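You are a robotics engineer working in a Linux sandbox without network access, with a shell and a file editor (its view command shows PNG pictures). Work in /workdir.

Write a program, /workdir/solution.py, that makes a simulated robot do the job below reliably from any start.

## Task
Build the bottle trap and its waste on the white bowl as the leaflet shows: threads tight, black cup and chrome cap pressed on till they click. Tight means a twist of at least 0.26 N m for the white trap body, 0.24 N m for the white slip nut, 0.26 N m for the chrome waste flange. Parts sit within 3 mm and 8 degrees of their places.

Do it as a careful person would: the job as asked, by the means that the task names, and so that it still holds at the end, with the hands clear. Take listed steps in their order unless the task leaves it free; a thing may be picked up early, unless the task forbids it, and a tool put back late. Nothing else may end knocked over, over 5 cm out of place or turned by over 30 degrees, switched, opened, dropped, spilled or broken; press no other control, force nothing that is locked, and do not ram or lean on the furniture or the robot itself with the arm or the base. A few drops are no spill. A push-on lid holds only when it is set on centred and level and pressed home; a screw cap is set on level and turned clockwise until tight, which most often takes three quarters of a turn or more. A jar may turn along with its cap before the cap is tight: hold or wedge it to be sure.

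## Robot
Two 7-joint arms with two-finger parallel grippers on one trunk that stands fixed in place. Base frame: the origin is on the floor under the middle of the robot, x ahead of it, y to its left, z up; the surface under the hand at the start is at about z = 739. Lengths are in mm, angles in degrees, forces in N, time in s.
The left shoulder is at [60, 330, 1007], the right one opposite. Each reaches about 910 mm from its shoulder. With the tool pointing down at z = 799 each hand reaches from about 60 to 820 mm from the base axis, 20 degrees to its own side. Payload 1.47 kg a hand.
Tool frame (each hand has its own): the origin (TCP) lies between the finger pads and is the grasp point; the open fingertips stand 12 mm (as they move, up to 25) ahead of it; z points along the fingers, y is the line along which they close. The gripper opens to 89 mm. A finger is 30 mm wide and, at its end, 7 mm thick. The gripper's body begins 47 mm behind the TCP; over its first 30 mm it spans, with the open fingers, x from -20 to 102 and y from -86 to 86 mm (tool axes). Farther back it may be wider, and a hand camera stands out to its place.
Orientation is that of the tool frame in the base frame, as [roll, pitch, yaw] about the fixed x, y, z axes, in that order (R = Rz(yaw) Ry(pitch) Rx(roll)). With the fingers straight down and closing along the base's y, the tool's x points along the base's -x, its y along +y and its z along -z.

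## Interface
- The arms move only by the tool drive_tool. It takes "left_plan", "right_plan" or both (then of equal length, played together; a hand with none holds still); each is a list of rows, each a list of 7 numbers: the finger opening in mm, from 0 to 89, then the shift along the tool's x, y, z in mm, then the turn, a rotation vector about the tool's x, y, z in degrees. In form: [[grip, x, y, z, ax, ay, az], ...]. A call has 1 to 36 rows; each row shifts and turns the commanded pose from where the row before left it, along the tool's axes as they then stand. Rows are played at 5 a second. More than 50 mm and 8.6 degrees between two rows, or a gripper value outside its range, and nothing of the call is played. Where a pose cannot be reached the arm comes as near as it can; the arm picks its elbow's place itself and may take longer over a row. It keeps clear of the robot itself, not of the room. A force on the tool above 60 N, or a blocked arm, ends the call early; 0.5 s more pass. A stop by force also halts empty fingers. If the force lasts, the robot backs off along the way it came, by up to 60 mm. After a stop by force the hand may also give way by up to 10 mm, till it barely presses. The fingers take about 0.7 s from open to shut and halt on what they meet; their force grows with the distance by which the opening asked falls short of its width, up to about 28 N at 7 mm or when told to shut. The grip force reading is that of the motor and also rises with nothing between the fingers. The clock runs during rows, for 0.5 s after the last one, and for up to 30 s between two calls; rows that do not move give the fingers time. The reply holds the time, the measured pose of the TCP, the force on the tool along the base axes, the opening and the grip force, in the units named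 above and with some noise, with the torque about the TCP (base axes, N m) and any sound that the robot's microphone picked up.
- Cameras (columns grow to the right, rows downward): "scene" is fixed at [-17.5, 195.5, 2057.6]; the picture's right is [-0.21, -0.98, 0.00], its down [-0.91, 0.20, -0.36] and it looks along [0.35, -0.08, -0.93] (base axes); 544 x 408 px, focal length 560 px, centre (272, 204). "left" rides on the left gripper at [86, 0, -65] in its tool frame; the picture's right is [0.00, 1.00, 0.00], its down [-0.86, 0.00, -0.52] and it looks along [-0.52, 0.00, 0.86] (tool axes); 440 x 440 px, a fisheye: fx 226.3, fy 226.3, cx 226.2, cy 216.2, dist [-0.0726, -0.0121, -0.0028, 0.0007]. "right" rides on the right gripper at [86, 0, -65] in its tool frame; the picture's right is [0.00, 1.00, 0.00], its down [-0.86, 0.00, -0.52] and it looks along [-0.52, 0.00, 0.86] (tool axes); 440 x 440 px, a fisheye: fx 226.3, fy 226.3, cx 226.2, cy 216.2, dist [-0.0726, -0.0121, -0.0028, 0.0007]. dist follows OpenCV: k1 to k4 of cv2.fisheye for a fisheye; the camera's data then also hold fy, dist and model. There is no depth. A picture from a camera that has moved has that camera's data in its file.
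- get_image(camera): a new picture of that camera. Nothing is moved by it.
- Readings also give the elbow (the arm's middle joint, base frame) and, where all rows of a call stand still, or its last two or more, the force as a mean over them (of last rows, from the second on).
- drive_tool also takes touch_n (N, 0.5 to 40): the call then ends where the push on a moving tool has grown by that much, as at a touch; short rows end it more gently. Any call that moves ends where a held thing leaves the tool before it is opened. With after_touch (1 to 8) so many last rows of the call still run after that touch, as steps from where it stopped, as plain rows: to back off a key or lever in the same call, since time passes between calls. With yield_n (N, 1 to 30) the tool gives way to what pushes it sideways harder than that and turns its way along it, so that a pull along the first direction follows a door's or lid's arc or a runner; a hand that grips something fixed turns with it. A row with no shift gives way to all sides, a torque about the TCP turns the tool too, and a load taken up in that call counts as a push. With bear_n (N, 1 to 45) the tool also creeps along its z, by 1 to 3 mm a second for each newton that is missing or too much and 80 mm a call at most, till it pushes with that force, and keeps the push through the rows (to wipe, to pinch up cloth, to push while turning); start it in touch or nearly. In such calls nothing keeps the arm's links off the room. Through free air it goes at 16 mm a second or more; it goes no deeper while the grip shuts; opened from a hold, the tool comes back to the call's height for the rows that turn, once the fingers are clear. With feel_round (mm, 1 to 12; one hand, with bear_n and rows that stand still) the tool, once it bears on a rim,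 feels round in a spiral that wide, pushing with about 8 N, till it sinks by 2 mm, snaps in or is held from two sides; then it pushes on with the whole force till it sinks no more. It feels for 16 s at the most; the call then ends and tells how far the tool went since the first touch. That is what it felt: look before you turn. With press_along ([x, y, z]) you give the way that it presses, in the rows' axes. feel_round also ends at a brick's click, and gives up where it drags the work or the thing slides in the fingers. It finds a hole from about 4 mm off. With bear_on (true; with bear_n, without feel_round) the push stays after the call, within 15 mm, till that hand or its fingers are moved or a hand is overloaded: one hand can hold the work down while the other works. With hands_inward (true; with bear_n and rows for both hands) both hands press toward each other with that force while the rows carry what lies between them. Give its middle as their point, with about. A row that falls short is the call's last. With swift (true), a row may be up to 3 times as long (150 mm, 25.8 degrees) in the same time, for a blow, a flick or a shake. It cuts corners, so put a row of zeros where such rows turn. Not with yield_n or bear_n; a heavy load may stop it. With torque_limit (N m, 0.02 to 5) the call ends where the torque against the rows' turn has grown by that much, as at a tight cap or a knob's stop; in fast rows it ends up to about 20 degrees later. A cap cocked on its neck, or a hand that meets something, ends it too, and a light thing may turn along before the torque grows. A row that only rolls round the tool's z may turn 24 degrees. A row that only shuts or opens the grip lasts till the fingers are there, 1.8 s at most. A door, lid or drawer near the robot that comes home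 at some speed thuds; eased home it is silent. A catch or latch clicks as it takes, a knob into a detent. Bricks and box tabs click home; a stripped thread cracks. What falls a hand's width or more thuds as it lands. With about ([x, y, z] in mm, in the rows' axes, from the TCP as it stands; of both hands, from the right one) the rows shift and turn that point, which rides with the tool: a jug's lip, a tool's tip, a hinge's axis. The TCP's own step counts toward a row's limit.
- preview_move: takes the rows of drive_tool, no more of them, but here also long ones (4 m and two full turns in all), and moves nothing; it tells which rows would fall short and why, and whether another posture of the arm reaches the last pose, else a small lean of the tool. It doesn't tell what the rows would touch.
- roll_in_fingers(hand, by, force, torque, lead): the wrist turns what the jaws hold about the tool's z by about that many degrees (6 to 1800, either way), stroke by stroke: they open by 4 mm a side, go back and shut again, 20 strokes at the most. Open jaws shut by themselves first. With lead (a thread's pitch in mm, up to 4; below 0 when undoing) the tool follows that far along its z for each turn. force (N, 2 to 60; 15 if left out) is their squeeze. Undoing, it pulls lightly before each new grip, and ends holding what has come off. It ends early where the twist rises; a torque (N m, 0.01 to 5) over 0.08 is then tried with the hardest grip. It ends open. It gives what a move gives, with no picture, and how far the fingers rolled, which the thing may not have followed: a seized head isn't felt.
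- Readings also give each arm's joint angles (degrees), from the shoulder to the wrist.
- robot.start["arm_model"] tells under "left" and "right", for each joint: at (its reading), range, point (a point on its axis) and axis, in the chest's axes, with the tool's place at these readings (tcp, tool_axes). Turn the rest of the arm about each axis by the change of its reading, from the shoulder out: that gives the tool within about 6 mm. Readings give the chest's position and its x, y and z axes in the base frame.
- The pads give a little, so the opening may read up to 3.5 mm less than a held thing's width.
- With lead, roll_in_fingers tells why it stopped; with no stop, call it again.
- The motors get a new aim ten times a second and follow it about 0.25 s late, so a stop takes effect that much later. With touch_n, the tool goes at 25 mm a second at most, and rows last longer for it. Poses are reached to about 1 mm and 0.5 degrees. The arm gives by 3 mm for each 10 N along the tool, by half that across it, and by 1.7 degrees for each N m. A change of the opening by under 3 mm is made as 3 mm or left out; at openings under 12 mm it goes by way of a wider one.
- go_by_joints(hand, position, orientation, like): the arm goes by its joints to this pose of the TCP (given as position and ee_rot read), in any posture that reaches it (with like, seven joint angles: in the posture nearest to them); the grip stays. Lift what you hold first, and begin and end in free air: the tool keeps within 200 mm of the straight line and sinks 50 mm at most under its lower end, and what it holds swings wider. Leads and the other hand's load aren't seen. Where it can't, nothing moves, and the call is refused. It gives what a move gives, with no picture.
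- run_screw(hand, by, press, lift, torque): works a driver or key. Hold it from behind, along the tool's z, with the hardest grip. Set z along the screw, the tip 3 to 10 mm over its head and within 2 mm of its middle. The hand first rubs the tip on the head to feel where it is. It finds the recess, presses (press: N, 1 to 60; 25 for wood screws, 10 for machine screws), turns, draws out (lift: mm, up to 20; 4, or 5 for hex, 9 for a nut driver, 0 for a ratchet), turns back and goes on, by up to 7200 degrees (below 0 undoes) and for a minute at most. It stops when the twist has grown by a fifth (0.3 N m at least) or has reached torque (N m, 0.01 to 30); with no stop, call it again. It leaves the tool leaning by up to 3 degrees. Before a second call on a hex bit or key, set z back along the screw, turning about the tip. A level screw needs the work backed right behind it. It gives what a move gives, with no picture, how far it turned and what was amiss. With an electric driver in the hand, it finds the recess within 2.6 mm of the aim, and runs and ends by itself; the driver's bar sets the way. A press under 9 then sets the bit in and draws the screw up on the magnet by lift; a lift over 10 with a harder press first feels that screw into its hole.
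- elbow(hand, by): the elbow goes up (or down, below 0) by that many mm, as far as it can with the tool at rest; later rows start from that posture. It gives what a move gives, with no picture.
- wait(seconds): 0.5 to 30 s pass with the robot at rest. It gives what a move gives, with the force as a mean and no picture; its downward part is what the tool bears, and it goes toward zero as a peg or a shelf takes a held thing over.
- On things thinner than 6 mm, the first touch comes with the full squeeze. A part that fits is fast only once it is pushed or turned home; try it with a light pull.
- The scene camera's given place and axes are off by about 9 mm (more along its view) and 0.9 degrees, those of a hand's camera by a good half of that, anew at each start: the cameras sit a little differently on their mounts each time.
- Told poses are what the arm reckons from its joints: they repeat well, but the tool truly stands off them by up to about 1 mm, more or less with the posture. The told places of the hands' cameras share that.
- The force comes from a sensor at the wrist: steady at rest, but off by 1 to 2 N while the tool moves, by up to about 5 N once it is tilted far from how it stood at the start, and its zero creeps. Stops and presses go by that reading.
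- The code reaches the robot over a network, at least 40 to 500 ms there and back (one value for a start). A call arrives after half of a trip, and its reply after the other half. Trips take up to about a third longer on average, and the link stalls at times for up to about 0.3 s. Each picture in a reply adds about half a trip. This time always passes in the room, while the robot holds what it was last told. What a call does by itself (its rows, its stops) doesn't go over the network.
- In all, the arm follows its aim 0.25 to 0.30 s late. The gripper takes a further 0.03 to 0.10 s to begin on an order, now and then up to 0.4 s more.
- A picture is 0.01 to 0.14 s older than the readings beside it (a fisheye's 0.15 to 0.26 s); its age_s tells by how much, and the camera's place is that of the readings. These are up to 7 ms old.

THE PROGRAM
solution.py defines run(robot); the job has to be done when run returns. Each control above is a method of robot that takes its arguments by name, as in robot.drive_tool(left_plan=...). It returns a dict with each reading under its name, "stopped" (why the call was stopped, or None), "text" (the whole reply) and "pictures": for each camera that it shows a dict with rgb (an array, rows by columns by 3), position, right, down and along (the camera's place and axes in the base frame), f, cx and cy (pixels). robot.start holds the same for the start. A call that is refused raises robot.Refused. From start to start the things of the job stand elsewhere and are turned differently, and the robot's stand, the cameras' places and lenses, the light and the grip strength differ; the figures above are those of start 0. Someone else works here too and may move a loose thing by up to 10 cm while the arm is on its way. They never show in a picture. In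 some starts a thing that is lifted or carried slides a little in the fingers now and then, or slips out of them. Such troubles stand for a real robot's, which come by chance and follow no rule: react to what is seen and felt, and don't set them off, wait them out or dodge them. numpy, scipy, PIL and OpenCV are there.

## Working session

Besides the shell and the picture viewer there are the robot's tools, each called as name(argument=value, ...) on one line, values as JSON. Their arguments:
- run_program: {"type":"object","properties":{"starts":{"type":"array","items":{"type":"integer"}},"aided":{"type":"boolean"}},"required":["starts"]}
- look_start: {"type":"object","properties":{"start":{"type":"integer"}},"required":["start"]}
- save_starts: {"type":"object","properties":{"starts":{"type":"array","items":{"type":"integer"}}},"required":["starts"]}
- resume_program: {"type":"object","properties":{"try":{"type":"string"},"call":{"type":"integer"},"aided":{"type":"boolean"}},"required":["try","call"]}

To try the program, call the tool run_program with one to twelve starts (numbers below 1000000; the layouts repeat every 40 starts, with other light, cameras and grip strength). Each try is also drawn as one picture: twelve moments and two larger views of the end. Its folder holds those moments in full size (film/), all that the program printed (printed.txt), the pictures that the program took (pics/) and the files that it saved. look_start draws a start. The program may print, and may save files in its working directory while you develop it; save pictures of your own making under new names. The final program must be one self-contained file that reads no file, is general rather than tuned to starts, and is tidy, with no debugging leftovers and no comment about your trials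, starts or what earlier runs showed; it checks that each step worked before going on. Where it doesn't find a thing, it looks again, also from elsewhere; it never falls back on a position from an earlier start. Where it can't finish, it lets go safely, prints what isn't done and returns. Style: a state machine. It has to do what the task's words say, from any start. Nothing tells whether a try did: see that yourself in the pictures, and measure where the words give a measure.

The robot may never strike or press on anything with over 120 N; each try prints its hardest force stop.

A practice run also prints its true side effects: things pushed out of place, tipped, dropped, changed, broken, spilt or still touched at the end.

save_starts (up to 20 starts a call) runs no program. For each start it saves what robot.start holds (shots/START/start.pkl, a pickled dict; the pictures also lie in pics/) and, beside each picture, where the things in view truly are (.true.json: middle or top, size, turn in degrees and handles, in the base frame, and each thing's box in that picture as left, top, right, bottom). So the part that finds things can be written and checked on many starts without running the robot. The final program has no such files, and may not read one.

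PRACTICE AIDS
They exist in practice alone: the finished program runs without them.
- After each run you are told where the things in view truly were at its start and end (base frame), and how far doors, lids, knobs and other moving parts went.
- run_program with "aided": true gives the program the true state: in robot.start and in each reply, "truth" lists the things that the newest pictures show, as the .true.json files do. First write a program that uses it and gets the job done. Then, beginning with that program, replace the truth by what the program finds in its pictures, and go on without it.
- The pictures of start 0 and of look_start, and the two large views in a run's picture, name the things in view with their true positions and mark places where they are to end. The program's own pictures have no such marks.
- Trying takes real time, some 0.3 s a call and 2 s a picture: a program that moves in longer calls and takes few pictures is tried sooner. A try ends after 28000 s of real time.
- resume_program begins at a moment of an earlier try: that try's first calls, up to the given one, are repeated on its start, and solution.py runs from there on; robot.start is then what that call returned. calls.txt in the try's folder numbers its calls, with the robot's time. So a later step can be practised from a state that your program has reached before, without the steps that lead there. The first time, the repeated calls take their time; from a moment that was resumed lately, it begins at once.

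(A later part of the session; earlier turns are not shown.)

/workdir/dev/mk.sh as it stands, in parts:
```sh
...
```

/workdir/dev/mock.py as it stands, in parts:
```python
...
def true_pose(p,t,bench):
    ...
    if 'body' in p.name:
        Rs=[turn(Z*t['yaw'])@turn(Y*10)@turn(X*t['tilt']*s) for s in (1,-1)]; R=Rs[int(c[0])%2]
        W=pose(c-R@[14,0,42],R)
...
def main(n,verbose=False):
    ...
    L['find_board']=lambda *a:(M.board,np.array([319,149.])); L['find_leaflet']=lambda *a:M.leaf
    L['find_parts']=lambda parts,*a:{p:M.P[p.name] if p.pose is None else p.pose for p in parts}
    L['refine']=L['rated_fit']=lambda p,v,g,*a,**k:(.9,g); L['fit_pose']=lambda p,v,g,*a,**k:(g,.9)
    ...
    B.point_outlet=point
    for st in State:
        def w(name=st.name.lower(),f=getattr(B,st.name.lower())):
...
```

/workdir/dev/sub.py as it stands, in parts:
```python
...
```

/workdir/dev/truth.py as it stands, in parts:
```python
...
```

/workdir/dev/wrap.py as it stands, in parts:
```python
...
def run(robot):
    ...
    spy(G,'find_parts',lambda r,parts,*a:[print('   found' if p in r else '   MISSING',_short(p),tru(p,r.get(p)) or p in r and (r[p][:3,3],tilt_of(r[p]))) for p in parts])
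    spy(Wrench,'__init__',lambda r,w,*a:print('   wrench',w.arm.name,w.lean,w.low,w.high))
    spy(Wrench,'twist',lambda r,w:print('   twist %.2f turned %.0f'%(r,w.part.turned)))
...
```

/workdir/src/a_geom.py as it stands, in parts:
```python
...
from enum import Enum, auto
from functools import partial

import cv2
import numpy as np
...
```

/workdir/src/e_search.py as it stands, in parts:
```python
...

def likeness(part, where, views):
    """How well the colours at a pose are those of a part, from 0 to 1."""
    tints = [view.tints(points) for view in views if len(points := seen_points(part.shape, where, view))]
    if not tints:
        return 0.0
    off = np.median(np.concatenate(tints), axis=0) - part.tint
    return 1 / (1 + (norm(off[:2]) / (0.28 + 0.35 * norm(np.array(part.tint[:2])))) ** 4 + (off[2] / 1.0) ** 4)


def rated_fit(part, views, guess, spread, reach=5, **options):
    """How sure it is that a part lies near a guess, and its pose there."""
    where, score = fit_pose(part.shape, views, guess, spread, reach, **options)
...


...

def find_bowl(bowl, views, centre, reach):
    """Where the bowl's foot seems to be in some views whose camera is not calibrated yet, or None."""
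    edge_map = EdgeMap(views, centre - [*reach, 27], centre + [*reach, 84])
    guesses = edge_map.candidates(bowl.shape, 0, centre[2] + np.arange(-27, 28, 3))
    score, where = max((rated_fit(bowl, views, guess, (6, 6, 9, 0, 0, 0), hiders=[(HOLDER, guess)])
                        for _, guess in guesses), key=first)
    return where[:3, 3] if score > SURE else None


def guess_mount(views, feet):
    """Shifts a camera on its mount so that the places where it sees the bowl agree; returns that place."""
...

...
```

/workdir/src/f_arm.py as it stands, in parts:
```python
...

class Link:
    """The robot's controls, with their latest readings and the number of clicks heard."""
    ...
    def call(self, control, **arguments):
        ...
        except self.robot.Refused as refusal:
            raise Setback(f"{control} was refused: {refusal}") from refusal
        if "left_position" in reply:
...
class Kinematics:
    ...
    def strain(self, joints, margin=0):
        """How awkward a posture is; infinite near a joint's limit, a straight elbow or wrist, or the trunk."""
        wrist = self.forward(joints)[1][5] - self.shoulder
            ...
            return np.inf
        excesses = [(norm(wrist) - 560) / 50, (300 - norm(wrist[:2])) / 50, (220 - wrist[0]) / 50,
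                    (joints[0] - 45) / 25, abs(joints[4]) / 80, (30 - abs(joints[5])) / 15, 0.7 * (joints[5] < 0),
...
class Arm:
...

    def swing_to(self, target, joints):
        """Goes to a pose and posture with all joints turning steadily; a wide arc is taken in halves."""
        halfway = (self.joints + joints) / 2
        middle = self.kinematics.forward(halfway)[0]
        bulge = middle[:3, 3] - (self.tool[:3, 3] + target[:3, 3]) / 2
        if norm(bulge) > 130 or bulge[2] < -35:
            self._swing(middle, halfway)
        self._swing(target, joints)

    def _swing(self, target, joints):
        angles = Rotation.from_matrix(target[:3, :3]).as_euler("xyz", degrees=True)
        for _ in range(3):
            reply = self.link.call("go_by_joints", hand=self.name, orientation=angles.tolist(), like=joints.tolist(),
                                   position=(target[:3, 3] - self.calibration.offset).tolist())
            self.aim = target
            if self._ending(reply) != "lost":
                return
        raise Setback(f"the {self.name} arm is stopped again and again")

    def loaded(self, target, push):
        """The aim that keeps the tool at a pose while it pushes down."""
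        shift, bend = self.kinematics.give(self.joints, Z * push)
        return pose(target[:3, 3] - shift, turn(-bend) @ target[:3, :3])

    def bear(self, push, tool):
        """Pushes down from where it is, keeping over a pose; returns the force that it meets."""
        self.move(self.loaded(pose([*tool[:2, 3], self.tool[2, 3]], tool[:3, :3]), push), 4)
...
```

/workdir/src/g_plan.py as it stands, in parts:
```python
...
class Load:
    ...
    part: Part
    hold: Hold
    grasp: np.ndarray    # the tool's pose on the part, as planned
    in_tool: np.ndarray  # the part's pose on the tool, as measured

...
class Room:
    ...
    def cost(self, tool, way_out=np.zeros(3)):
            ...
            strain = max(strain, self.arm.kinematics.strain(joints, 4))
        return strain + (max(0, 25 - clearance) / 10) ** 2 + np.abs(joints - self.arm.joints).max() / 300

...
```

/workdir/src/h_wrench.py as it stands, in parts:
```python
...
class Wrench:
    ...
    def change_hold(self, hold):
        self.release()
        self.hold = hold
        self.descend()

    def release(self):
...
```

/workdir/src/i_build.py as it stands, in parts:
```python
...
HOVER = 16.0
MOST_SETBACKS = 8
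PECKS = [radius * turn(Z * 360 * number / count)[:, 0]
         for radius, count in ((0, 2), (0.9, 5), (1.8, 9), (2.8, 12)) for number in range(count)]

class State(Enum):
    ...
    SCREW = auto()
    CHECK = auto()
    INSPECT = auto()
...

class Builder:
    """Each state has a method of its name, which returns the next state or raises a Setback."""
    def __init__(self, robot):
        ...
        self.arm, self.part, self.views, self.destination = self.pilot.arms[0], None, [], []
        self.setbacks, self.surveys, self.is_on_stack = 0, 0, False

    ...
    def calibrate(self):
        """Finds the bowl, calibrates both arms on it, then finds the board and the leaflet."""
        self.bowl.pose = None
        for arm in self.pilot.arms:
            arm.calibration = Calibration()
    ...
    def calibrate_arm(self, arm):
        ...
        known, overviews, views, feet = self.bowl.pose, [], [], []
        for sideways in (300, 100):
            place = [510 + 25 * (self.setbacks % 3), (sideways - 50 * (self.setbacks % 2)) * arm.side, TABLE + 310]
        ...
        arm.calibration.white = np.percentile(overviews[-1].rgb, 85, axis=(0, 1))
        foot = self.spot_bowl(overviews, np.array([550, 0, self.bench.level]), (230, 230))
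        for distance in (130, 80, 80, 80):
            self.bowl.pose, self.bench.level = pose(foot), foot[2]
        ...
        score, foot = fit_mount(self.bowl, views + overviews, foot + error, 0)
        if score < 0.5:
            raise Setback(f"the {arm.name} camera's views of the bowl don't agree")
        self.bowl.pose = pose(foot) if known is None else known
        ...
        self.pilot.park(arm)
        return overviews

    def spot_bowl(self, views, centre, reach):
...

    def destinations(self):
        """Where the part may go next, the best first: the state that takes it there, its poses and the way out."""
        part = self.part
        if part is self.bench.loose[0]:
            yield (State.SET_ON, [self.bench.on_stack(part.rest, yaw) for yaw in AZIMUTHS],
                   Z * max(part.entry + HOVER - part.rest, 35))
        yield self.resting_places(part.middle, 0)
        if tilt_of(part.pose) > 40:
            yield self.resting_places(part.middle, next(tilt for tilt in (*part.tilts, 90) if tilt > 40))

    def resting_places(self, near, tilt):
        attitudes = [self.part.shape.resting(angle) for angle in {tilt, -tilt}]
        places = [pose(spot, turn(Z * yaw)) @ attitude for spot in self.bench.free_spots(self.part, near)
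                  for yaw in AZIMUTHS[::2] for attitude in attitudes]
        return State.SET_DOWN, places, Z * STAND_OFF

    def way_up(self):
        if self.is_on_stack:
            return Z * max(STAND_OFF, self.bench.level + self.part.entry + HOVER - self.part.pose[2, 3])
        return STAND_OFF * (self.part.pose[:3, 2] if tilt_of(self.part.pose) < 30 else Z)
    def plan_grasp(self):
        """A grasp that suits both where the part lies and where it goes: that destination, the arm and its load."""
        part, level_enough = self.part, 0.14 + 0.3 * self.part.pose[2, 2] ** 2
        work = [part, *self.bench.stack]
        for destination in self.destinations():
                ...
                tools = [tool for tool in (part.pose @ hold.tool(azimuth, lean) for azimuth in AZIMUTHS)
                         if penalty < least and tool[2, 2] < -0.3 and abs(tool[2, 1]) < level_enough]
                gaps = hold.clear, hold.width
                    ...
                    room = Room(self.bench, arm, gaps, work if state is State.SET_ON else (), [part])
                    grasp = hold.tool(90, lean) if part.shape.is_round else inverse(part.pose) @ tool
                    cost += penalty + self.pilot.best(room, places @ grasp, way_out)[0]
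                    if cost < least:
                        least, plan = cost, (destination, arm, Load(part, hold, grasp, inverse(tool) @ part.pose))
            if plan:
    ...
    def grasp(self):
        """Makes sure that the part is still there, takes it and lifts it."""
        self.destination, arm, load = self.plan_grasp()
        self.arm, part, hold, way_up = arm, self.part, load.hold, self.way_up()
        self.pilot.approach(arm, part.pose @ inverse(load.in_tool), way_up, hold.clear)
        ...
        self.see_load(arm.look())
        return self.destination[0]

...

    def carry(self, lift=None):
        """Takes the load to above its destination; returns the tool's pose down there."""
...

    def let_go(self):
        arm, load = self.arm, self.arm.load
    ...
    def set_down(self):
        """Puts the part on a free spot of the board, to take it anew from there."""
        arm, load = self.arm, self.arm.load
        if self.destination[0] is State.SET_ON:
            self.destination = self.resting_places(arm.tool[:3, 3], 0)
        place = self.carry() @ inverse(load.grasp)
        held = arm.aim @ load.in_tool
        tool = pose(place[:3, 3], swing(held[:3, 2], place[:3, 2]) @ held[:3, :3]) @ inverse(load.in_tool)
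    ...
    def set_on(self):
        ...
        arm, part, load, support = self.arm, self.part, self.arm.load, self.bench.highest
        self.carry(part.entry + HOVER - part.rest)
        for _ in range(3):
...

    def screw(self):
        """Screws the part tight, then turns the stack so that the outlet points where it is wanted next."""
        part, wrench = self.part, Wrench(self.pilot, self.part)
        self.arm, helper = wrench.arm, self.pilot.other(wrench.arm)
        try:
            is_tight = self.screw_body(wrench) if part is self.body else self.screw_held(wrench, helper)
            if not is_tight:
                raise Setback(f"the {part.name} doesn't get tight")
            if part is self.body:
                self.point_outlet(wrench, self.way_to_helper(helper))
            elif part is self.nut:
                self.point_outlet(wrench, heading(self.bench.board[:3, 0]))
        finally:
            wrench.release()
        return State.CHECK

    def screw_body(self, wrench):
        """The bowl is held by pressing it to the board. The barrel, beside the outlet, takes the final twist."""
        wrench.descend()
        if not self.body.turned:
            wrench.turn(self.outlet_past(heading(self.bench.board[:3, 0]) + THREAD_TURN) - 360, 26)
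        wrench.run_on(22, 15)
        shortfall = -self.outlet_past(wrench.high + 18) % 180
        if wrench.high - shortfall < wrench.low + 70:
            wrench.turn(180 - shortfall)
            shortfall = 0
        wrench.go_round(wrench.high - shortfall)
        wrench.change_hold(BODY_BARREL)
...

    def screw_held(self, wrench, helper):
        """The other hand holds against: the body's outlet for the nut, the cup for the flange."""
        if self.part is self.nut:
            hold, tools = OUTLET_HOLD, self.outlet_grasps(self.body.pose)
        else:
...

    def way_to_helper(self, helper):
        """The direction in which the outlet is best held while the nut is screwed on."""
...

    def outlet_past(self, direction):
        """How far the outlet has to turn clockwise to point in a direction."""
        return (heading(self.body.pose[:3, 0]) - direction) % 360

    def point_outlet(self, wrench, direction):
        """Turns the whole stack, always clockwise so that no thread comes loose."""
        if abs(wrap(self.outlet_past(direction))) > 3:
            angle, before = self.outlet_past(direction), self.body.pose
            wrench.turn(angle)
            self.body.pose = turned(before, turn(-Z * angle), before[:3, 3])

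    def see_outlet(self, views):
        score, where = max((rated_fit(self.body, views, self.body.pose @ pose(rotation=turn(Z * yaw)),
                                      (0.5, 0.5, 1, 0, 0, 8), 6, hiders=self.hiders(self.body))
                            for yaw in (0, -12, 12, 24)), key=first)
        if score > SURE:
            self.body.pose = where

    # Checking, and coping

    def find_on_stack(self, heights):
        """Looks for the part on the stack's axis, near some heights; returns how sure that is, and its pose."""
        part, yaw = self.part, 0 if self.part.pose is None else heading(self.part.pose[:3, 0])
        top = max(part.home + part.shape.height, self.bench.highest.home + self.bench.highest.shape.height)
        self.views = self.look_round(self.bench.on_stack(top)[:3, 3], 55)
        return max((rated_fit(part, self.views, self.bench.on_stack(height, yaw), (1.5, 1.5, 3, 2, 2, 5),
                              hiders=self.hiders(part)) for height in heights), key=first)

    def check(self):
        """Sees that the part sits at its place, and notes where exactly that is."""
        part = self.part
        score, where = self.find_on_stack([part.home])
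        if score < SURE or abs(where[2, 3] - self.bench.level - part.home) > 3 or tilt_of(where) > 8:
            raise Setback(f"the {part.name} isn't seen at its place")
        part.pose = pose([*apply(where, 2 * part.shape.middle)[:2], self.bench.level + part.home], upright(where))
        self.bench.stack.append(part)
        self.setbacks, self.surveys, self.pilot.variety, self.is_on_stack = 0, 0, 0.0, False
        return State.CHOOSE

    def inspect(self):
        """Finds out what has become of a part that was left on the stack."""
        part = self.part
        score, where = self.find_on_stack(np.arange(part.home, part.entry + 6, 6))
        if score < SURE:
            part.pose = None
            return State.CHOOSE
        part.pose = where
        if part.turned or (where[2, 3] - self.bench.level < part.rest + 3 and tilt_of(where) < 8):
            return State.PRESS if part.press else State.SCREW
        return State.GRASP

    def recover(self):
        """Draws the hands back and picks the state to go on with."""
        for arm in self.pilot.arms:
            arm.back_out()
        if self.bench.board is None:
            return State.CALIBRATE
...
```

```bash
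cd /workdir/dev; cat >> t9.py <<'E'
print('YYYY')
import collections
C=collections.Counter()
for (h,a,q,got,r),x in zip(D,R):
    P=K[h].forward(q)[0]; e=Rotation.from_matrix(P[:3,:3]).as_euler('xyz',degrees=True)
    k='REF' if r else 'ok' if x[3]<22 else 'WRONG'
    C[(int(round(angle_between(P[:3,2],-Z)/10)*10),q[5]<0,k)]+=1
    if k=='WRONG': print(P[:3,3],e,'got',np.array(apart(K[h].forward(got)[0],P)),'elbow',K[h].forward(q)[1][3],K[h].forward(got)[1][3])
print(sorted(C.items()))
E
python3 t9.py 2>/dev/null| sed -n '/YYYY/,$p'
```

```text
YYYY
[ 505.  164. 1067.] [135. -90.  -7.] got [0. 0.] elbow [ 173.  346. 1282.] [ 132.  614. 1058.]
[ 597.  121. 1098.] [180. -86. -11.] got [1. 0.] elbow [ 137.  283. 1291.] [ 253.  415. 1217.]
[ 463.  209. 1145.] [180. -86.   5.] got [1. 0.] elbow [  31.  364. 1301.] [ 149.  434. 1271.]
[ 430.  -87. 1026.] [-180.  -86.  -53.] got [1. 0.] elbow [ 156.  236. 1273.] [ 126.  204. 1268.]
[ 560.  280. 1104.] [-180.   86.  159.] got [1. 0.] elbow [  97.  339. 1302.] [  52.  612. 1102.]
[ 745.   17. 1085.] [ 16. -90. 176.] got [1. 0.] elbow [ 250. -187. 1186.] [ 172.  -60. 1062.]
[475.  36. 990.] [  21.  -90. -162.] got [1. 0.] elbow [ 191. -204. 1243.] [  19.  -44. 1076.]
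[ 675.  153. 1166.] [180. -86.  47.] got [1. 0.] elbow [ 242. -226. 1218.] [ 217. -128. 1159.]
[ 488.  116. 1159.] [  27.  -90. -168.] got [1. 0.] elbow [ 116. -256. 1290.] [ 306. -328. 1174.]
[ 516. -177. 1194.] [159. -90. -39.] got [1. 0.] elbow [ 167.  248. 1272.] [ 104.  104. 1196.]
[ 566.  -80. 1121.] [ -75.   90. -101.] got [1. 0.] elbow [ 155.  217. 1265.] [ -23.   69. 1122.]
[ 435.  -66. 1229.] [ -54.   90. -106.] got [1. 0.] elbow [  49.  339. 1304.] [ 139.  461. 1262.]
[ 442.  128. 1123.] [ 40. -90.  91.] got [1. 0.] elbow [  58.  330. 1305.] [ 134.  605. 1094.]
[ 561.  470. 1156.] [ 88. -90. 134.] got [1. 0.] elbow [ 123.  320. 1298.] [ 134.   68. 1128.]
[ 570.  -40. 1097.] [160. -90. -47.] got [1. 0.] elbow [ 240.  280. 1239.] [ 301.  492. 1072.]
[ 542.   85. 1171.] [-180.   86.  137.] got [2. 0.] elbow [  87.  326. 1303.] [ 149.  536. 1202.]
[ 506.  154. 1156.] [172. -90. -26.] got [1. 0.] elbow [  45.  331. 1304.] [ 109.   98. 1187.]
[ 529. -426. 1071.] [180. -86. -33.] got [1. 0.] elbow [ 124. -316. 1297.] [ 116.  -47. 1079.]
[((0, np.False_, 'ok'), 122), ((20, np.False_, 'ok'), 2), ((30, np.False_, 'ok'), 112), ((50, np.False_, 'ok'), 2), ((50, np.True_, 'ok'), 1), ((60, np.False_, 'ok'), 74), ((60, np.True_, 'REF'), 1), ((60, np.True_, 'ok'), 11), ((70, np.False_, 'ok'), 21), ((70, np.True_, 'ok'), 21), ((80, np.False_, 'ok'), 14), ((80, np.True_, 'ok'), 7), ((90, np.False_, 'ok'), 59), ((90, np.True_, 'REF'), 2), ((90, np.True_, 'WRONG'), 18), ((90, np.True_, 'ok'), 13)]
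```

```bash
cd /workdir/dev; cat >> t9.py <<'E'
print('ZZZZ')
L=[]
for (h,a,q,got,r),x in zip(D,R):
    P,J,_=K[h].forward(q); A=K[h].forward(a)[0]; G=K[h].forward(got)[1]
    k='REF' if r else 'ok' if x[3]<22 else 'WRONG'
    if J[5,2]-P[2,3]<-5 or k!='ok': L.append((round(J[5,2]-P[2,3]),round(J[5,2]-A[2,3]),round(G[5,2]-P[2,3]),k))
print(sorted(L))
E
python3 t9.py 2>/dev/null| sed -n '/ZZZZ/,$p'
```

```text
ZZZZ
[(-76, -138, -24, 'WRONG'), (-74, -80, -17, 'WRONG'), (-73, 77, 46, 'WRONG'), (-72, 42, 12, 'WRONG'), (-72, 65, 11, 'WRONG'), (-70, 68, -24, 'WRONG'), (-70, 85, -69, 'ok'), (-69, 19, 7, 'WRONG'), (-69, 41, -68, 'ok'), (-69, 117, -11, 'WRONG'), (-68, 142, -18, 'WRONG'), (-63, 117, -14, 'WRONG'), (-62, -63, 9, 'WRONG'), (-62, 135, -61, 'ok'), (-60, -8, -59, 'ok'), (-59, -246, -57, 'WRONG'), (-57, -35, -57, 'ok'), (-57, 10, -23, 'WRONG'), (-55, -90, 14, 'WRONG'), (-54, 27, 13, 'WRONG'), (-54, 185, -54, 'ok'), (-53, -10, -53, 'ok'), (-53, 36, 130, 'REF'), (-52, 206, -51, 'ok'), (-51, -127, -51, 'ok'), (-47, 114, 11, 'WRONG'), (-46, 144, 42, 'WRONG'), (-43, 142, -29, 'WRONG'), (-43, 149, -43, 'ok'), (-36, 72, -37, 'ok'), (-34, -16, -34, 'ok'), (-34, 85, 133, 'REF'), (-29, 69, -29, 'ok'), (-10, -28, -9, 'ok'), (-8, 35, -9, 'ok'), (-6, 28, -6, 'ok'), (-6, 104, -5, 'ok'), (80, 53, 175, 'REF')]
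```

```bash
cd /workdir/dev; cat > /tmp/ed.py <<'E'
from sub import *
# swings
cut('f_arm.py','    def swing_to(self','    def loaded(self','''    def swing_to(self, target, joints):
        """Goes to a pose and posture with all joints turning steadily; a wide arc is taken in halves."""
        postures = np.linspace(self.joints, joints, 9)
        poses = np.array([self.kinematics.forward(posture)[0] for posture in postures])
        way = poses[:, :3, 3]
        is_short = np.abs(joints - self.joints).max() < 20
        if norm(way - np.linspace(way[0], way[-1], 9)).max() < 140 and way[:, 2].min() > min(way[::8, 2]) - 35:
            try:
                return self._swing(target, joints)
            except Refusal:
                if is_short:
                    raise
        self.swing_to(poses[4], postures[4])
        return self.swing_to(target, joints)

    def _swing(self, target, joints):
        angles = Rotation.from_matrix(target[:3, :3]).as_euler("xyz", degrees=True)
        for _ in range(3):
            reply = self.link.call("go_by_joints", hand=self.name, orientation=angles.tolist(), like=joints.tolist(),
                                   position=(target[:3, 3] - self.calibration.offset).tolist())
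            self.aim = target
            if self._ending(reply) != "lost" and np.abs(joints - self.joints).max() < 30:
                return
        raise Setback(f"the {self.name} arm doesn't take the posture that it is told")

''')
sub('f_arm.py','''class Link:''','''class Refusal(Setback):
    """The robot has refused a call, and nothing has moved."""


class Link:''')
sub('f_arm.py','raise Setback(f"{control} was refused','raise Refusal(f"{control} was refused')
cut('f_arm.py','        """How awkward a posture','        excesses =','''        """How awkward a posture is; infinite near a joint's limit or the trunk, stretched out, or with a low wrist."""
        tool, points, _ = self.forward(joints)
        wrist, rise = points[5] - self.shoulder, points[5, 2] - tool[2, 3]
        spare = min(*joints - self.low, *self.high - joints, abs(joints[5]))
        if min(spare - 8, 642 - norm(wrist), norm(wrist[:2]) - 220, wrist[0] - 146, rise + 30) < margin:
            return np.inf
''')
# shading
cut('e_search.py','def likeness','def rated_fit','''def likeness(part, where, views):
    """How well the colours at a pose are those of a part, from 0 to 1; close to the hand it may be in its shade."""
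    tints = [view.tints(points) for view in views if len(points := seen_points(part.shape, where, view))]
    if not tints:
        return 0.0
    off = np.median(np.concatenate(tints), axis=0) - part.tint
    shade = np.interp(norm(views[0].told_tool[:3, 3] - apply(where, part.shape.middle)), [60, 110], [2.2, 1.0])
    return 1 / (1 + (norm(off[:2]) / (0.28 + 0.35 * norm(np.array(part.tint[:2])))) ** 4 + (off[2] / shade) ** 4)


''')
cut('e_search.py','def find_bowl','def guess_mount','''def find_bowl(bowl, views, centre, reach):
    """Where the bowl's foot seems to be in some views whose camera is not calibrated yet, or None."""
    edge_map = EdgeMap(views, centre - [*reach, 21], centre + [*reach, 78])
    guesses = edge_map.candidates(bowl.shape, 0, centre[2] + np.arange(-21, 22, 3))
    fits = [rated_fit(bowl, views, guess, (6, 6, 9, 0, 0, 0), hiders=[(HOLDER, guess)]) for _, guess in guesses]
    score, where = max(((score / (1 + ((where[2, 3] - centre[2]) / 26) ** 6), where) for score, where in fits), key=first)
    return where[:3, 3] if score > SURE else None


''')
sub('i_build.py','for sideways in (300, 100):','for sideways in (300, 100, -100):')
sub('i_build.py','''        foot = self.spot_bowl(overviews, np.array([550, 0, self.bench.level]), (230, 230))
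''','''        area = (np.array([550, 0, self.bench.level]), (230, 230)) if known is None else (known[:3, 3], (25, 25))
        foot = self.spot_bowl(overviews[1:], *area)
''')
sub('i_build.py','''        if score < 0.5:
''','''        if score < 0.5 or (known is not None and norm(foot - known[:3, 3]) > 8):
''')
sub('i_build.py','''        return overviews
''','''        return overviews[:2]
''')
sub('i_build.py','''        self.bowl.pose = None
''','''        self.bowl.pose, self.bench.level = None, TABLE + BOARD_THICKNESS
''')
# wrench
sub('h_wrench.py','''        self.hold = hold
        self.descend()''','''        self.hold = hold
        self.arm.set_grip(hold.clear)
        self.descend()''')
# aim state
cut('i_build.py','    def screw(self)','    def screw_held','''    def screw(self):
        """Screws the part tight."""
        wrench = Wrench(self.pilot, self.part)
        self.arm = wrench.arm
        try:
            is_tight = self.screw_body(wrench) if self.part is self.body else self.screw_held(wrench)
        finally:
            wrench.release()
        if not is_tight:
            raise Setback(f"the {self.part.name} doesn't get tight")
        return State.AIM_OUTLET

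    def screw_body(self, wrench):
        """The bowl is held by pressing it to the board. The barrel, beside the outlet, takes the final twist."""
        wrench.descend()
        if not self.body.turned:
            wrench.turn(self.outlet_past(heading(self.bench.board[:3, 0]) + THREAD_TURN) - 360, 26)
        wrench.run_on(22, 15)
        shortfall = -self.outlet_past(wrench.high + 18) % 180
        if wrench.high - shortfall < wrench.low + 70:
            wrench.turn(180 - shortfall)
            shortfall = 0
        wrench.go_round(wrench.high - shortfall)
        wrench.change_hold(BODY_BARREL)
        return wrench.nip(52, min(wrench.azimuth - wrench.low, 120))

''')
sub('i_build.py','def screw_held(self, wrench, helper):','def screw_held(self, wrench):')
sub('i_build.py','''the cup for the flange."""
''','''the cup for the flange."""
        helper = self.pilot.other(wrench.arm)
''')
cut('i_build.py','    def way_to_helper','    # Checking, and coping','''    def outlet_past(self, direction):
        """How far the outlet has to turn clockwise to point in a direction."""
        return (heading(self.body.pose[:3, 0]) - direction) % 360

    def turn_due(self):
        """How far the outlet has to turn: to the hand that holds against the nut, and after that along the board."""
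        if self.part is not self.body:
            angle = self.outlet_past(heading(self.bench.board[:3, 0]))
            return angle if abs(wrap(angle)) > 4 else 0
        helper = self.pilot.other(self.pilot.nearer(self.body.middle))
        room = Room(self.bench, helper, [OUTLET_HOLD.clear], gone=self.bench.kit[:self.bench.kit.index(self.cup)])
        tools = [tool for yaw in AZIMUTHS for tool in self.outlet_grasps(self.bench.on_stack(self.body.home, yaw))]
        least, tool = self.pilot.best(room, tools, back=STAND_OFF)
        if self.pilot.best(room, self.outlet_grasps(self.body.pose), back=STAND_OFF)[0] <= least + 1.5:
            return 0
        return self.outlet_past(heading(-tool[:3, 2]))

    def aim_outlet(self):
        """Turns the whole stack, always clockwise so that no thread comes loose."""
        angle, before = self.turn_due(), self.body.pose
        if angle:
            self.count_attempt()
            wrench = Wrench(self.pilot, self.part)
            try:
                wrench.descend()
                wrench.turn(angle)
            finally:
                wrench.release()
            self.body.pose = turned(before, turn(-Z * angle), before[:3, 3])
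        return State.CHECK

''')
sub('i_build.py','''    CHECK = auto()''','''    AIM_OUTLET = auto()
    CHECK = auto()''')
cut('i_build.py','    def find_on_stack','    def inspect','''    def find_on_stack(self, heights):
        """Looks for the part on the stack's axis, near some heights; returns how sure that is, and its pose."""
        part = self.part
        top = max(part.home + part.shape.height, self.bench.highest.home + self.bench.highest.shape.height)
        self.views = self.look_round(self.bench.on_stack(top)[:3, 3], 55)
        yaw = self.see_outlet() if part.twist else 0
        return max((rated_fit(part, self.views, self.bench.on_stack(height, yaw), (1.5, 1.5, 3, 2, 2, 0),
                              hiders=self.hiders(part)) for height in heights), key=first)

    def see_outlet(self):
        """Notes and returns the direction in which the body's outlet points."""
        hiders = [*self.hiders(self.body), (Shape(self.body.shape.lathes[0]), self.bench.on_stack(self.body.home))]
        score, yaw = find_outlet(self.views, self.bench.on_stack(self.body.home), hiders)
        if score < SURE:
            raise Setback("the outlet isn't to be seen")
        self.body.pose = self.bench.on_stack(self.body.home, yaw)
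        return yaw

    def check(self):
        """Sees that the part sits at its place, and notes where exactly that is."""
        part = self.part
        score, where = self.find_on_stack([part.home])
        if score < SURE or abs(where[2, 3] - self.bench.level - part.home) > 3 or tilt_of(where) > 8:
            raise Setback(f"the {part.name} isn't seen at its place")
        part.pose = pose([*apply(where, 2 * part.shape.middle)[:2], self.bench.level + part.home], upright(where))
        if part.twist and self.turn_due():
            return State.AIM_OUTLET
        self.bench.stack.append(part)
        self.setbacks, self.attempts, self.surveys, self.pilot.variety, self.is_on_stack = 0, 0, 0, 0.0, False
        return State.CHOOSE

    def count_attempt(self):
        """Keeps the states from going round in a circle."""
        self.attempts += 1
        if self.attempts > MOST_ATTEMPTS:
            raise Setback(f"there is no progress with the {self.part.name}")

''')
sub('i_build.py','MOST_SETBACKS = 8\n','MOST_SETBACKS = 8\nMOST_ATTEMPTS = 14\n')
sub('i_build.py','self.setbacks, self.surveys, self.is_on_stack = 0, 0, False','self.setbacks, self.attempts, self.surveys, self.is_on_stack = 0, 0, 0, False')
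sub('i_build.py','''        self.destination, arm, load = self.plan_grasp()
''','''        self.count_attempt()
        self.destination, arm, load = self.plan_grasp()
''')
sub('e_search.py','def find_bowl','''def find_outlet(views, seat, hiders):
    """How sure it is that the outlet of a body is seen, and its direction."""
    shape, to_cameras = Shape(Lathe(OUTLET.section)), [inverse(view.camera) for view in views]

    def fitted(yaw):
        x, score = fit_edges([(view, shape) for view in views],
                             lambda x: to_cameras @ seat @ pose(x[:3], turn(Z * (yaw + x[3]))) @ OUTLET.frame,
                             (0.3, 0.3, 2, 8), 5, hiders, 3.0)
        return score, yaw + x[3]

    return max(map(fitted, range(0, 360, 12)))


def find_bowl''')
# grasps of lying parts
sub('i_build.py','''part, level_enough = self.part, 0.14 + 0.3 * self.part.pose[2, 2] ** 2
        work = [part, *self.bench.stack]''','''part, work = self.part, [self.part, *self.bench.stack]''')
sub('i_build.py','abs(tool[2, 1]) < level_enough]','abs(tool[2, 1]) < 0.45]')
sub('g_plan.py','''        return strain + (max(0, 25 - clearance) / 10) ** 2 + np.abs(joints - self.arm.joints).max() / 300''','''        travel, slant = np.abs(joints - self.arm.joints).max(), tool[2, 1]
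        return strain + (max(0, 25 - clearance) / 10) ** 2 + (4 * slant) ** 2 + travel / 300''')
E
PYTHONPATH=. python3 /tmp/ed.py; cat > t10.py <<'E'
from shots import *
for run in ('020_start1','020_start3','020_start13','020_start24'):
    S=load(run)
    for i in (0,6):
        V=[S[i]['v'],S[i+1]['v']]
        for v in V: v.calibration.mount=np.eye(4); v.calibration.offset=np.zeros(3); v.calibration.white=np.percentile(V[-1].rgb,85,axis=(0,1))
        print(run,i,find_bowl(KIT['bowl'],V,np.array([550,0,748.]),(230,230)),S[i]['T']['white trap bowl']['centre'])
S=load('020_start13'); s=S[-1]; V=[S[-2]['v'],s['v']]; b=KIT['body']; seat=pose([*s['poses']['green bowl seal'][:2,3],s['level']+b.home])
t=time.time(); print(s['state'],find_outlet(V,seat,[(Shape(b.shape.lathes[0]),seat)]),s['T'][b.name]['yaw'],time.time()-t)
import lib; lib.max=lambda x,*a,**k: __builtins__.max(x,*a,**k) if not isinstance(x,map) else print(np.array(list(x)).T)
find_outlet(V,seat,[(Shape(b.shape.lathes[0]),seat)])
E
OMP_NUM_THREADS=1 python3 t10.py
```

```text
020_start1 0 [534.89  90.29 747.59] [536.0, 88.0, 774.0]
020_start1 6 [534.12  99.23 739.74] [536.0, 88.0, 774.0]
020_start3 0 [673.03  72.55 755.99] [670.0, 65.0, 780.0]
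020_start3 6 [677.59  67.97 741.37] [670.0, 65.0, 780.0]
020_start13 0 [512.18 -36.57 758.33] [512.0, -36.0, 782.0]
020_start13 6 [513.91 -32.13 754.43] [512.0, -36.0, 782.0]
020_start24 0 [658.85 -17.34 759.5 ] [658.0, -22.0, 786.0]
020_start24 6 [649.32 -24.62 747.16] [658.0, -22.0, 786.0]
check (0.7396445685291778, np.float64(64.08520814521466)) 64.0 0.7473258972167969
[[  0.17   0.18   0.21   0.27   0.39   0.74   0.74   0.31   0.28   0.13   0.15   0.2    0.28   0.3    0.41   0.41   0.34   0.27   0.34   0.27   0.23   0.14   0.16
    0.13   0.16   0.19   0.21   0.28   0.25   0.26]
 [  0.21  17.17  26.61  35.17  49.41  64.09  64.21  85.06  95.23 106.91 117.44 133.89 146.43 157.36 165.01 179.46 192.88 203.69 221.19 227.77 237.83 248.16 262.19
  279.84 283.   302.09 310.03 323.5  334.33 344.42]]
```

```bash
cd /workdir/dev; cat > /tmp/ed.py <<'E'
from sub import *
sub('i_build.py','''        if score < SURE:
            raise Setback("the outlet''','''        if score < 0.5:
            raise Setback("the outlet''')
cut('i_build.py','    def destinations(self)','    def way_up','''    def destinations(self):
        """Where the part may go next, the best first."""
        part = self.part
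        if part is self.bench.loose[0]:
            yield Destination(State.SET_ON, [self.bench.on_stack(part.rest, yaw) for yaw in AZIMUTHS],
                              Z * max(part.entry + HOVER - part.rest, 35))
        yield from self.resting_places(part.pose)

    def resting_places(self, origin):
        """Free places on the board for the part to stand at and, if it is lying, to lie at."""
        part = self.part
        spots = self.bench.free_spots(part, origin[:3, 3])
        lying = next(tilt for tilt in (*part.tilts, 90) if tilt > 40)
        for tilts in [[0], [lying, -lying]][:1 + (tilt_of(origin) > 40)]:
            attitudes = [part.shape.resting(tilt) for tilt in tilts]
            yield Destination(State.SET_DOWN, [pose(spot, turn(Z * yaw)) @ attitude for spot in spots
                                               for yaw in AZIMUTHS[::2] for attitude in attitudes], Z * STAND_OFF)

''')
sub('i_build.py','''class Builder:''','''class Destination(NamedTuple):
    state: State         # that takes a part there
    places: list         # the part's poses to choose from
    way_out: np.ndarray  # the shift by which the hand leaves


class Builder:''')
sub('a_geom.py','from functools import partial\n','from functools import partial\nfrom typing import NamedTuple\n')
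sub('i_build.py','return self.destination[0]','return self.destination.state')
cut('i_build.py','    def carry(self','    def let_go','''    def carry(self, destinations, lift):
        """Takes the load to above the first destination that it can reach; returns the tool's pose down there."""
        arm, load = self.arm, self.arm.load
        for state, places, way_out in destinations:
            room = Room(self.bench, arm, (load.hold.clear, load.hold.width), self.bench.stack * (state is State.SET_ON))
            cost, tool = self.pilot.best(room, places @ load.grasp, way_out)
            if cost < np.inf:
                self.pilot.approach(arm, tool, Z * lift)
                arm.retreat = tool[:3, 3] + way_out, Z
                return tool
        raise Setback(f"there is no way to put down the {self.part.name}")

''')
cut('i_build.py','        if self.destination[0] is State.SET_ON:','        held = arm.aim @ load.in_tool','''        back = Destination(State.SET_DOWN, [load.origin], Z * STAND_OFF)
        place = self.carry([*self.resting_places(load.origin), back], STAND_OFF) @ inverse(load.grasp)
''')
sub('i_build.py','"""Puts the part on a free spot of the board, to take it anew from there."""','"""Puts the part on a free spot of the board, or else back, to take it anew from there."""')
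sub('i_build.py','self.carry(part.entry + HOVER - part.rest)','self.carry([self.destination], part.entry + HOVER - part.rest)')
sub('i_build.py','Load(part, hold, grasp, inverse(tool) @ part.pose))','Load(part, hold, part.pose, grasp, in_tool))')
sub('i_build.py','''                    grasp = hold.tool(90, lean) if part.shape.is_round else inverse(part.pose) @ tool
''','''                    in_tool = inverse(tool) @ part.pose
                    grasp = hold.tool(90, lean) if part.shape.is_round else inverse(in_tool)
''')
sub('g_plan.py','''    hold: Hold
    grasp''','''    hold: Hold
    origin: np.ndarray   # the part's pose before it was taken
    grasp''')
sub('./mock.py',"L['find_parts']=","L['find_outlet']=lambda *a:(.9,heading(B.body.pose[:3,0])); L['find_parts']=")
sub('./wrap.py',"    spy(Wrench,'__init__'","    spy(G,'find_outlet',lambda r,*a:print('   outlet %.2f yaw %.0f'%r,tru(B.body)))\n    spy(Wrench,'__init__'")
E
PYTHONPATH=. python3 /tmp/ed.py; export OMP_NUM_THREADS=1; python3 mock.py 1 3 & python3 mock.py 13 24; wait
cat > t8.py <<'E'
from replay import *
B,M,S=state_at('020_start24',-1)
B.bench.stack=B.bench.kit[:2]; B.part=B.body
d,arm,load=B.plan_grasp(); T=B.part.pose@load.grasp; print(d.state,arm.name,load.hold,T,arm.kinematics.solve(T))
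E
python3 t8.py
```

```text
State.SET_DOWN left Hold(height=98, width=41.5, clear=62, grip=0.0, depth=10, leans=(100, -100, 115, -115)) [[  0.4   -0.91   0.05 771.21]
 [ -0.89  -0.41  -0.19 223.22]
 [  0.2    0.03  -0.98 784.14]
 [  0.     0.     0.     1.  ]] [  5.49  61.57   0.    54.09  12.48  60.69 -66.2 ]Traceback (most recent call last):
  File "/workdir/dev/mock.py", line 108, in <module>
    if n!='-v': main(int(n),v)
                ~~~~^^^^^^^^^^
  File "/workdir/dev/mock.py", line 83, in main
    po=B.point_outlet
       ^^^^^^^^^^^^^^
AttributeError: 'Builder' object has no attribute 'point_outlet'. Did you mean: 'aim_outlet'?
Traceback (most recent call last):
  File "/workdir/dev/mock.py", line 108, in <module>
    if n!='-v': main(int(n),v)
                ~~~~^^^^^^^^^^
  File "/workdir/dev/mock.py", line 83, in main
    po=B.point_outlet
       ^^^^^^^^^^^^^^
AttributeError: 'Builder' object has no attribute 'point_outlet'. Did you mean: 'aim_outlet'?
```

```bash
cd /workdir/dev; python3 - <<'E'
s=open('mock.py').read(); i=s.index('    po=B.point_outlet'); j=s.index('    for st in State:'); s=s[:i]+s[j:]
s=s.replace('R=Rs[int(c[0])%2]','R=Rs[(int(c[0])+int(os.environ.get("FLIP",0)))%2]')
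open('mock.py','w').write(s)
E
export OMP_NUM_THREADS=1; python3 mock.py 1 3 & python3 mock.py 13 24; wait; sh mk.sh 12 5 6000
```

```text
1 OK cpu 26 t 952 calls 638 pics 96 seal:r0 body:l-85 pipe:l0 washer:l45 nut:l0 cup:l10 gasket:r0 flange:l0 catcher:l0 cap:l0
13 OK cpu 28 t 989 calls 653 pics 96 seal:r45 body:l-85 pipe:r0 washer:l45 nut:l0 cup:r0 gasket:l45 flange:l0 catcher:r0 cap:r0
3 OK cpu 38 t 1013 calls 664 pics 96 seal:l0 body:l100 pipe:l20 washer:l45 nut:l10 cup:r-44 gasket:r45 flange:l20 catcher:l30 cap:l20
24 OK cpu 47 t 1125 calls 740 pics 104 seal:r0 pipe:r0* body:l115* body:l100 pipe:r20 washer:l45 nut:l20 cup:r20 gasket:r45 flange:r20 catcher:r20 cap:r20
```

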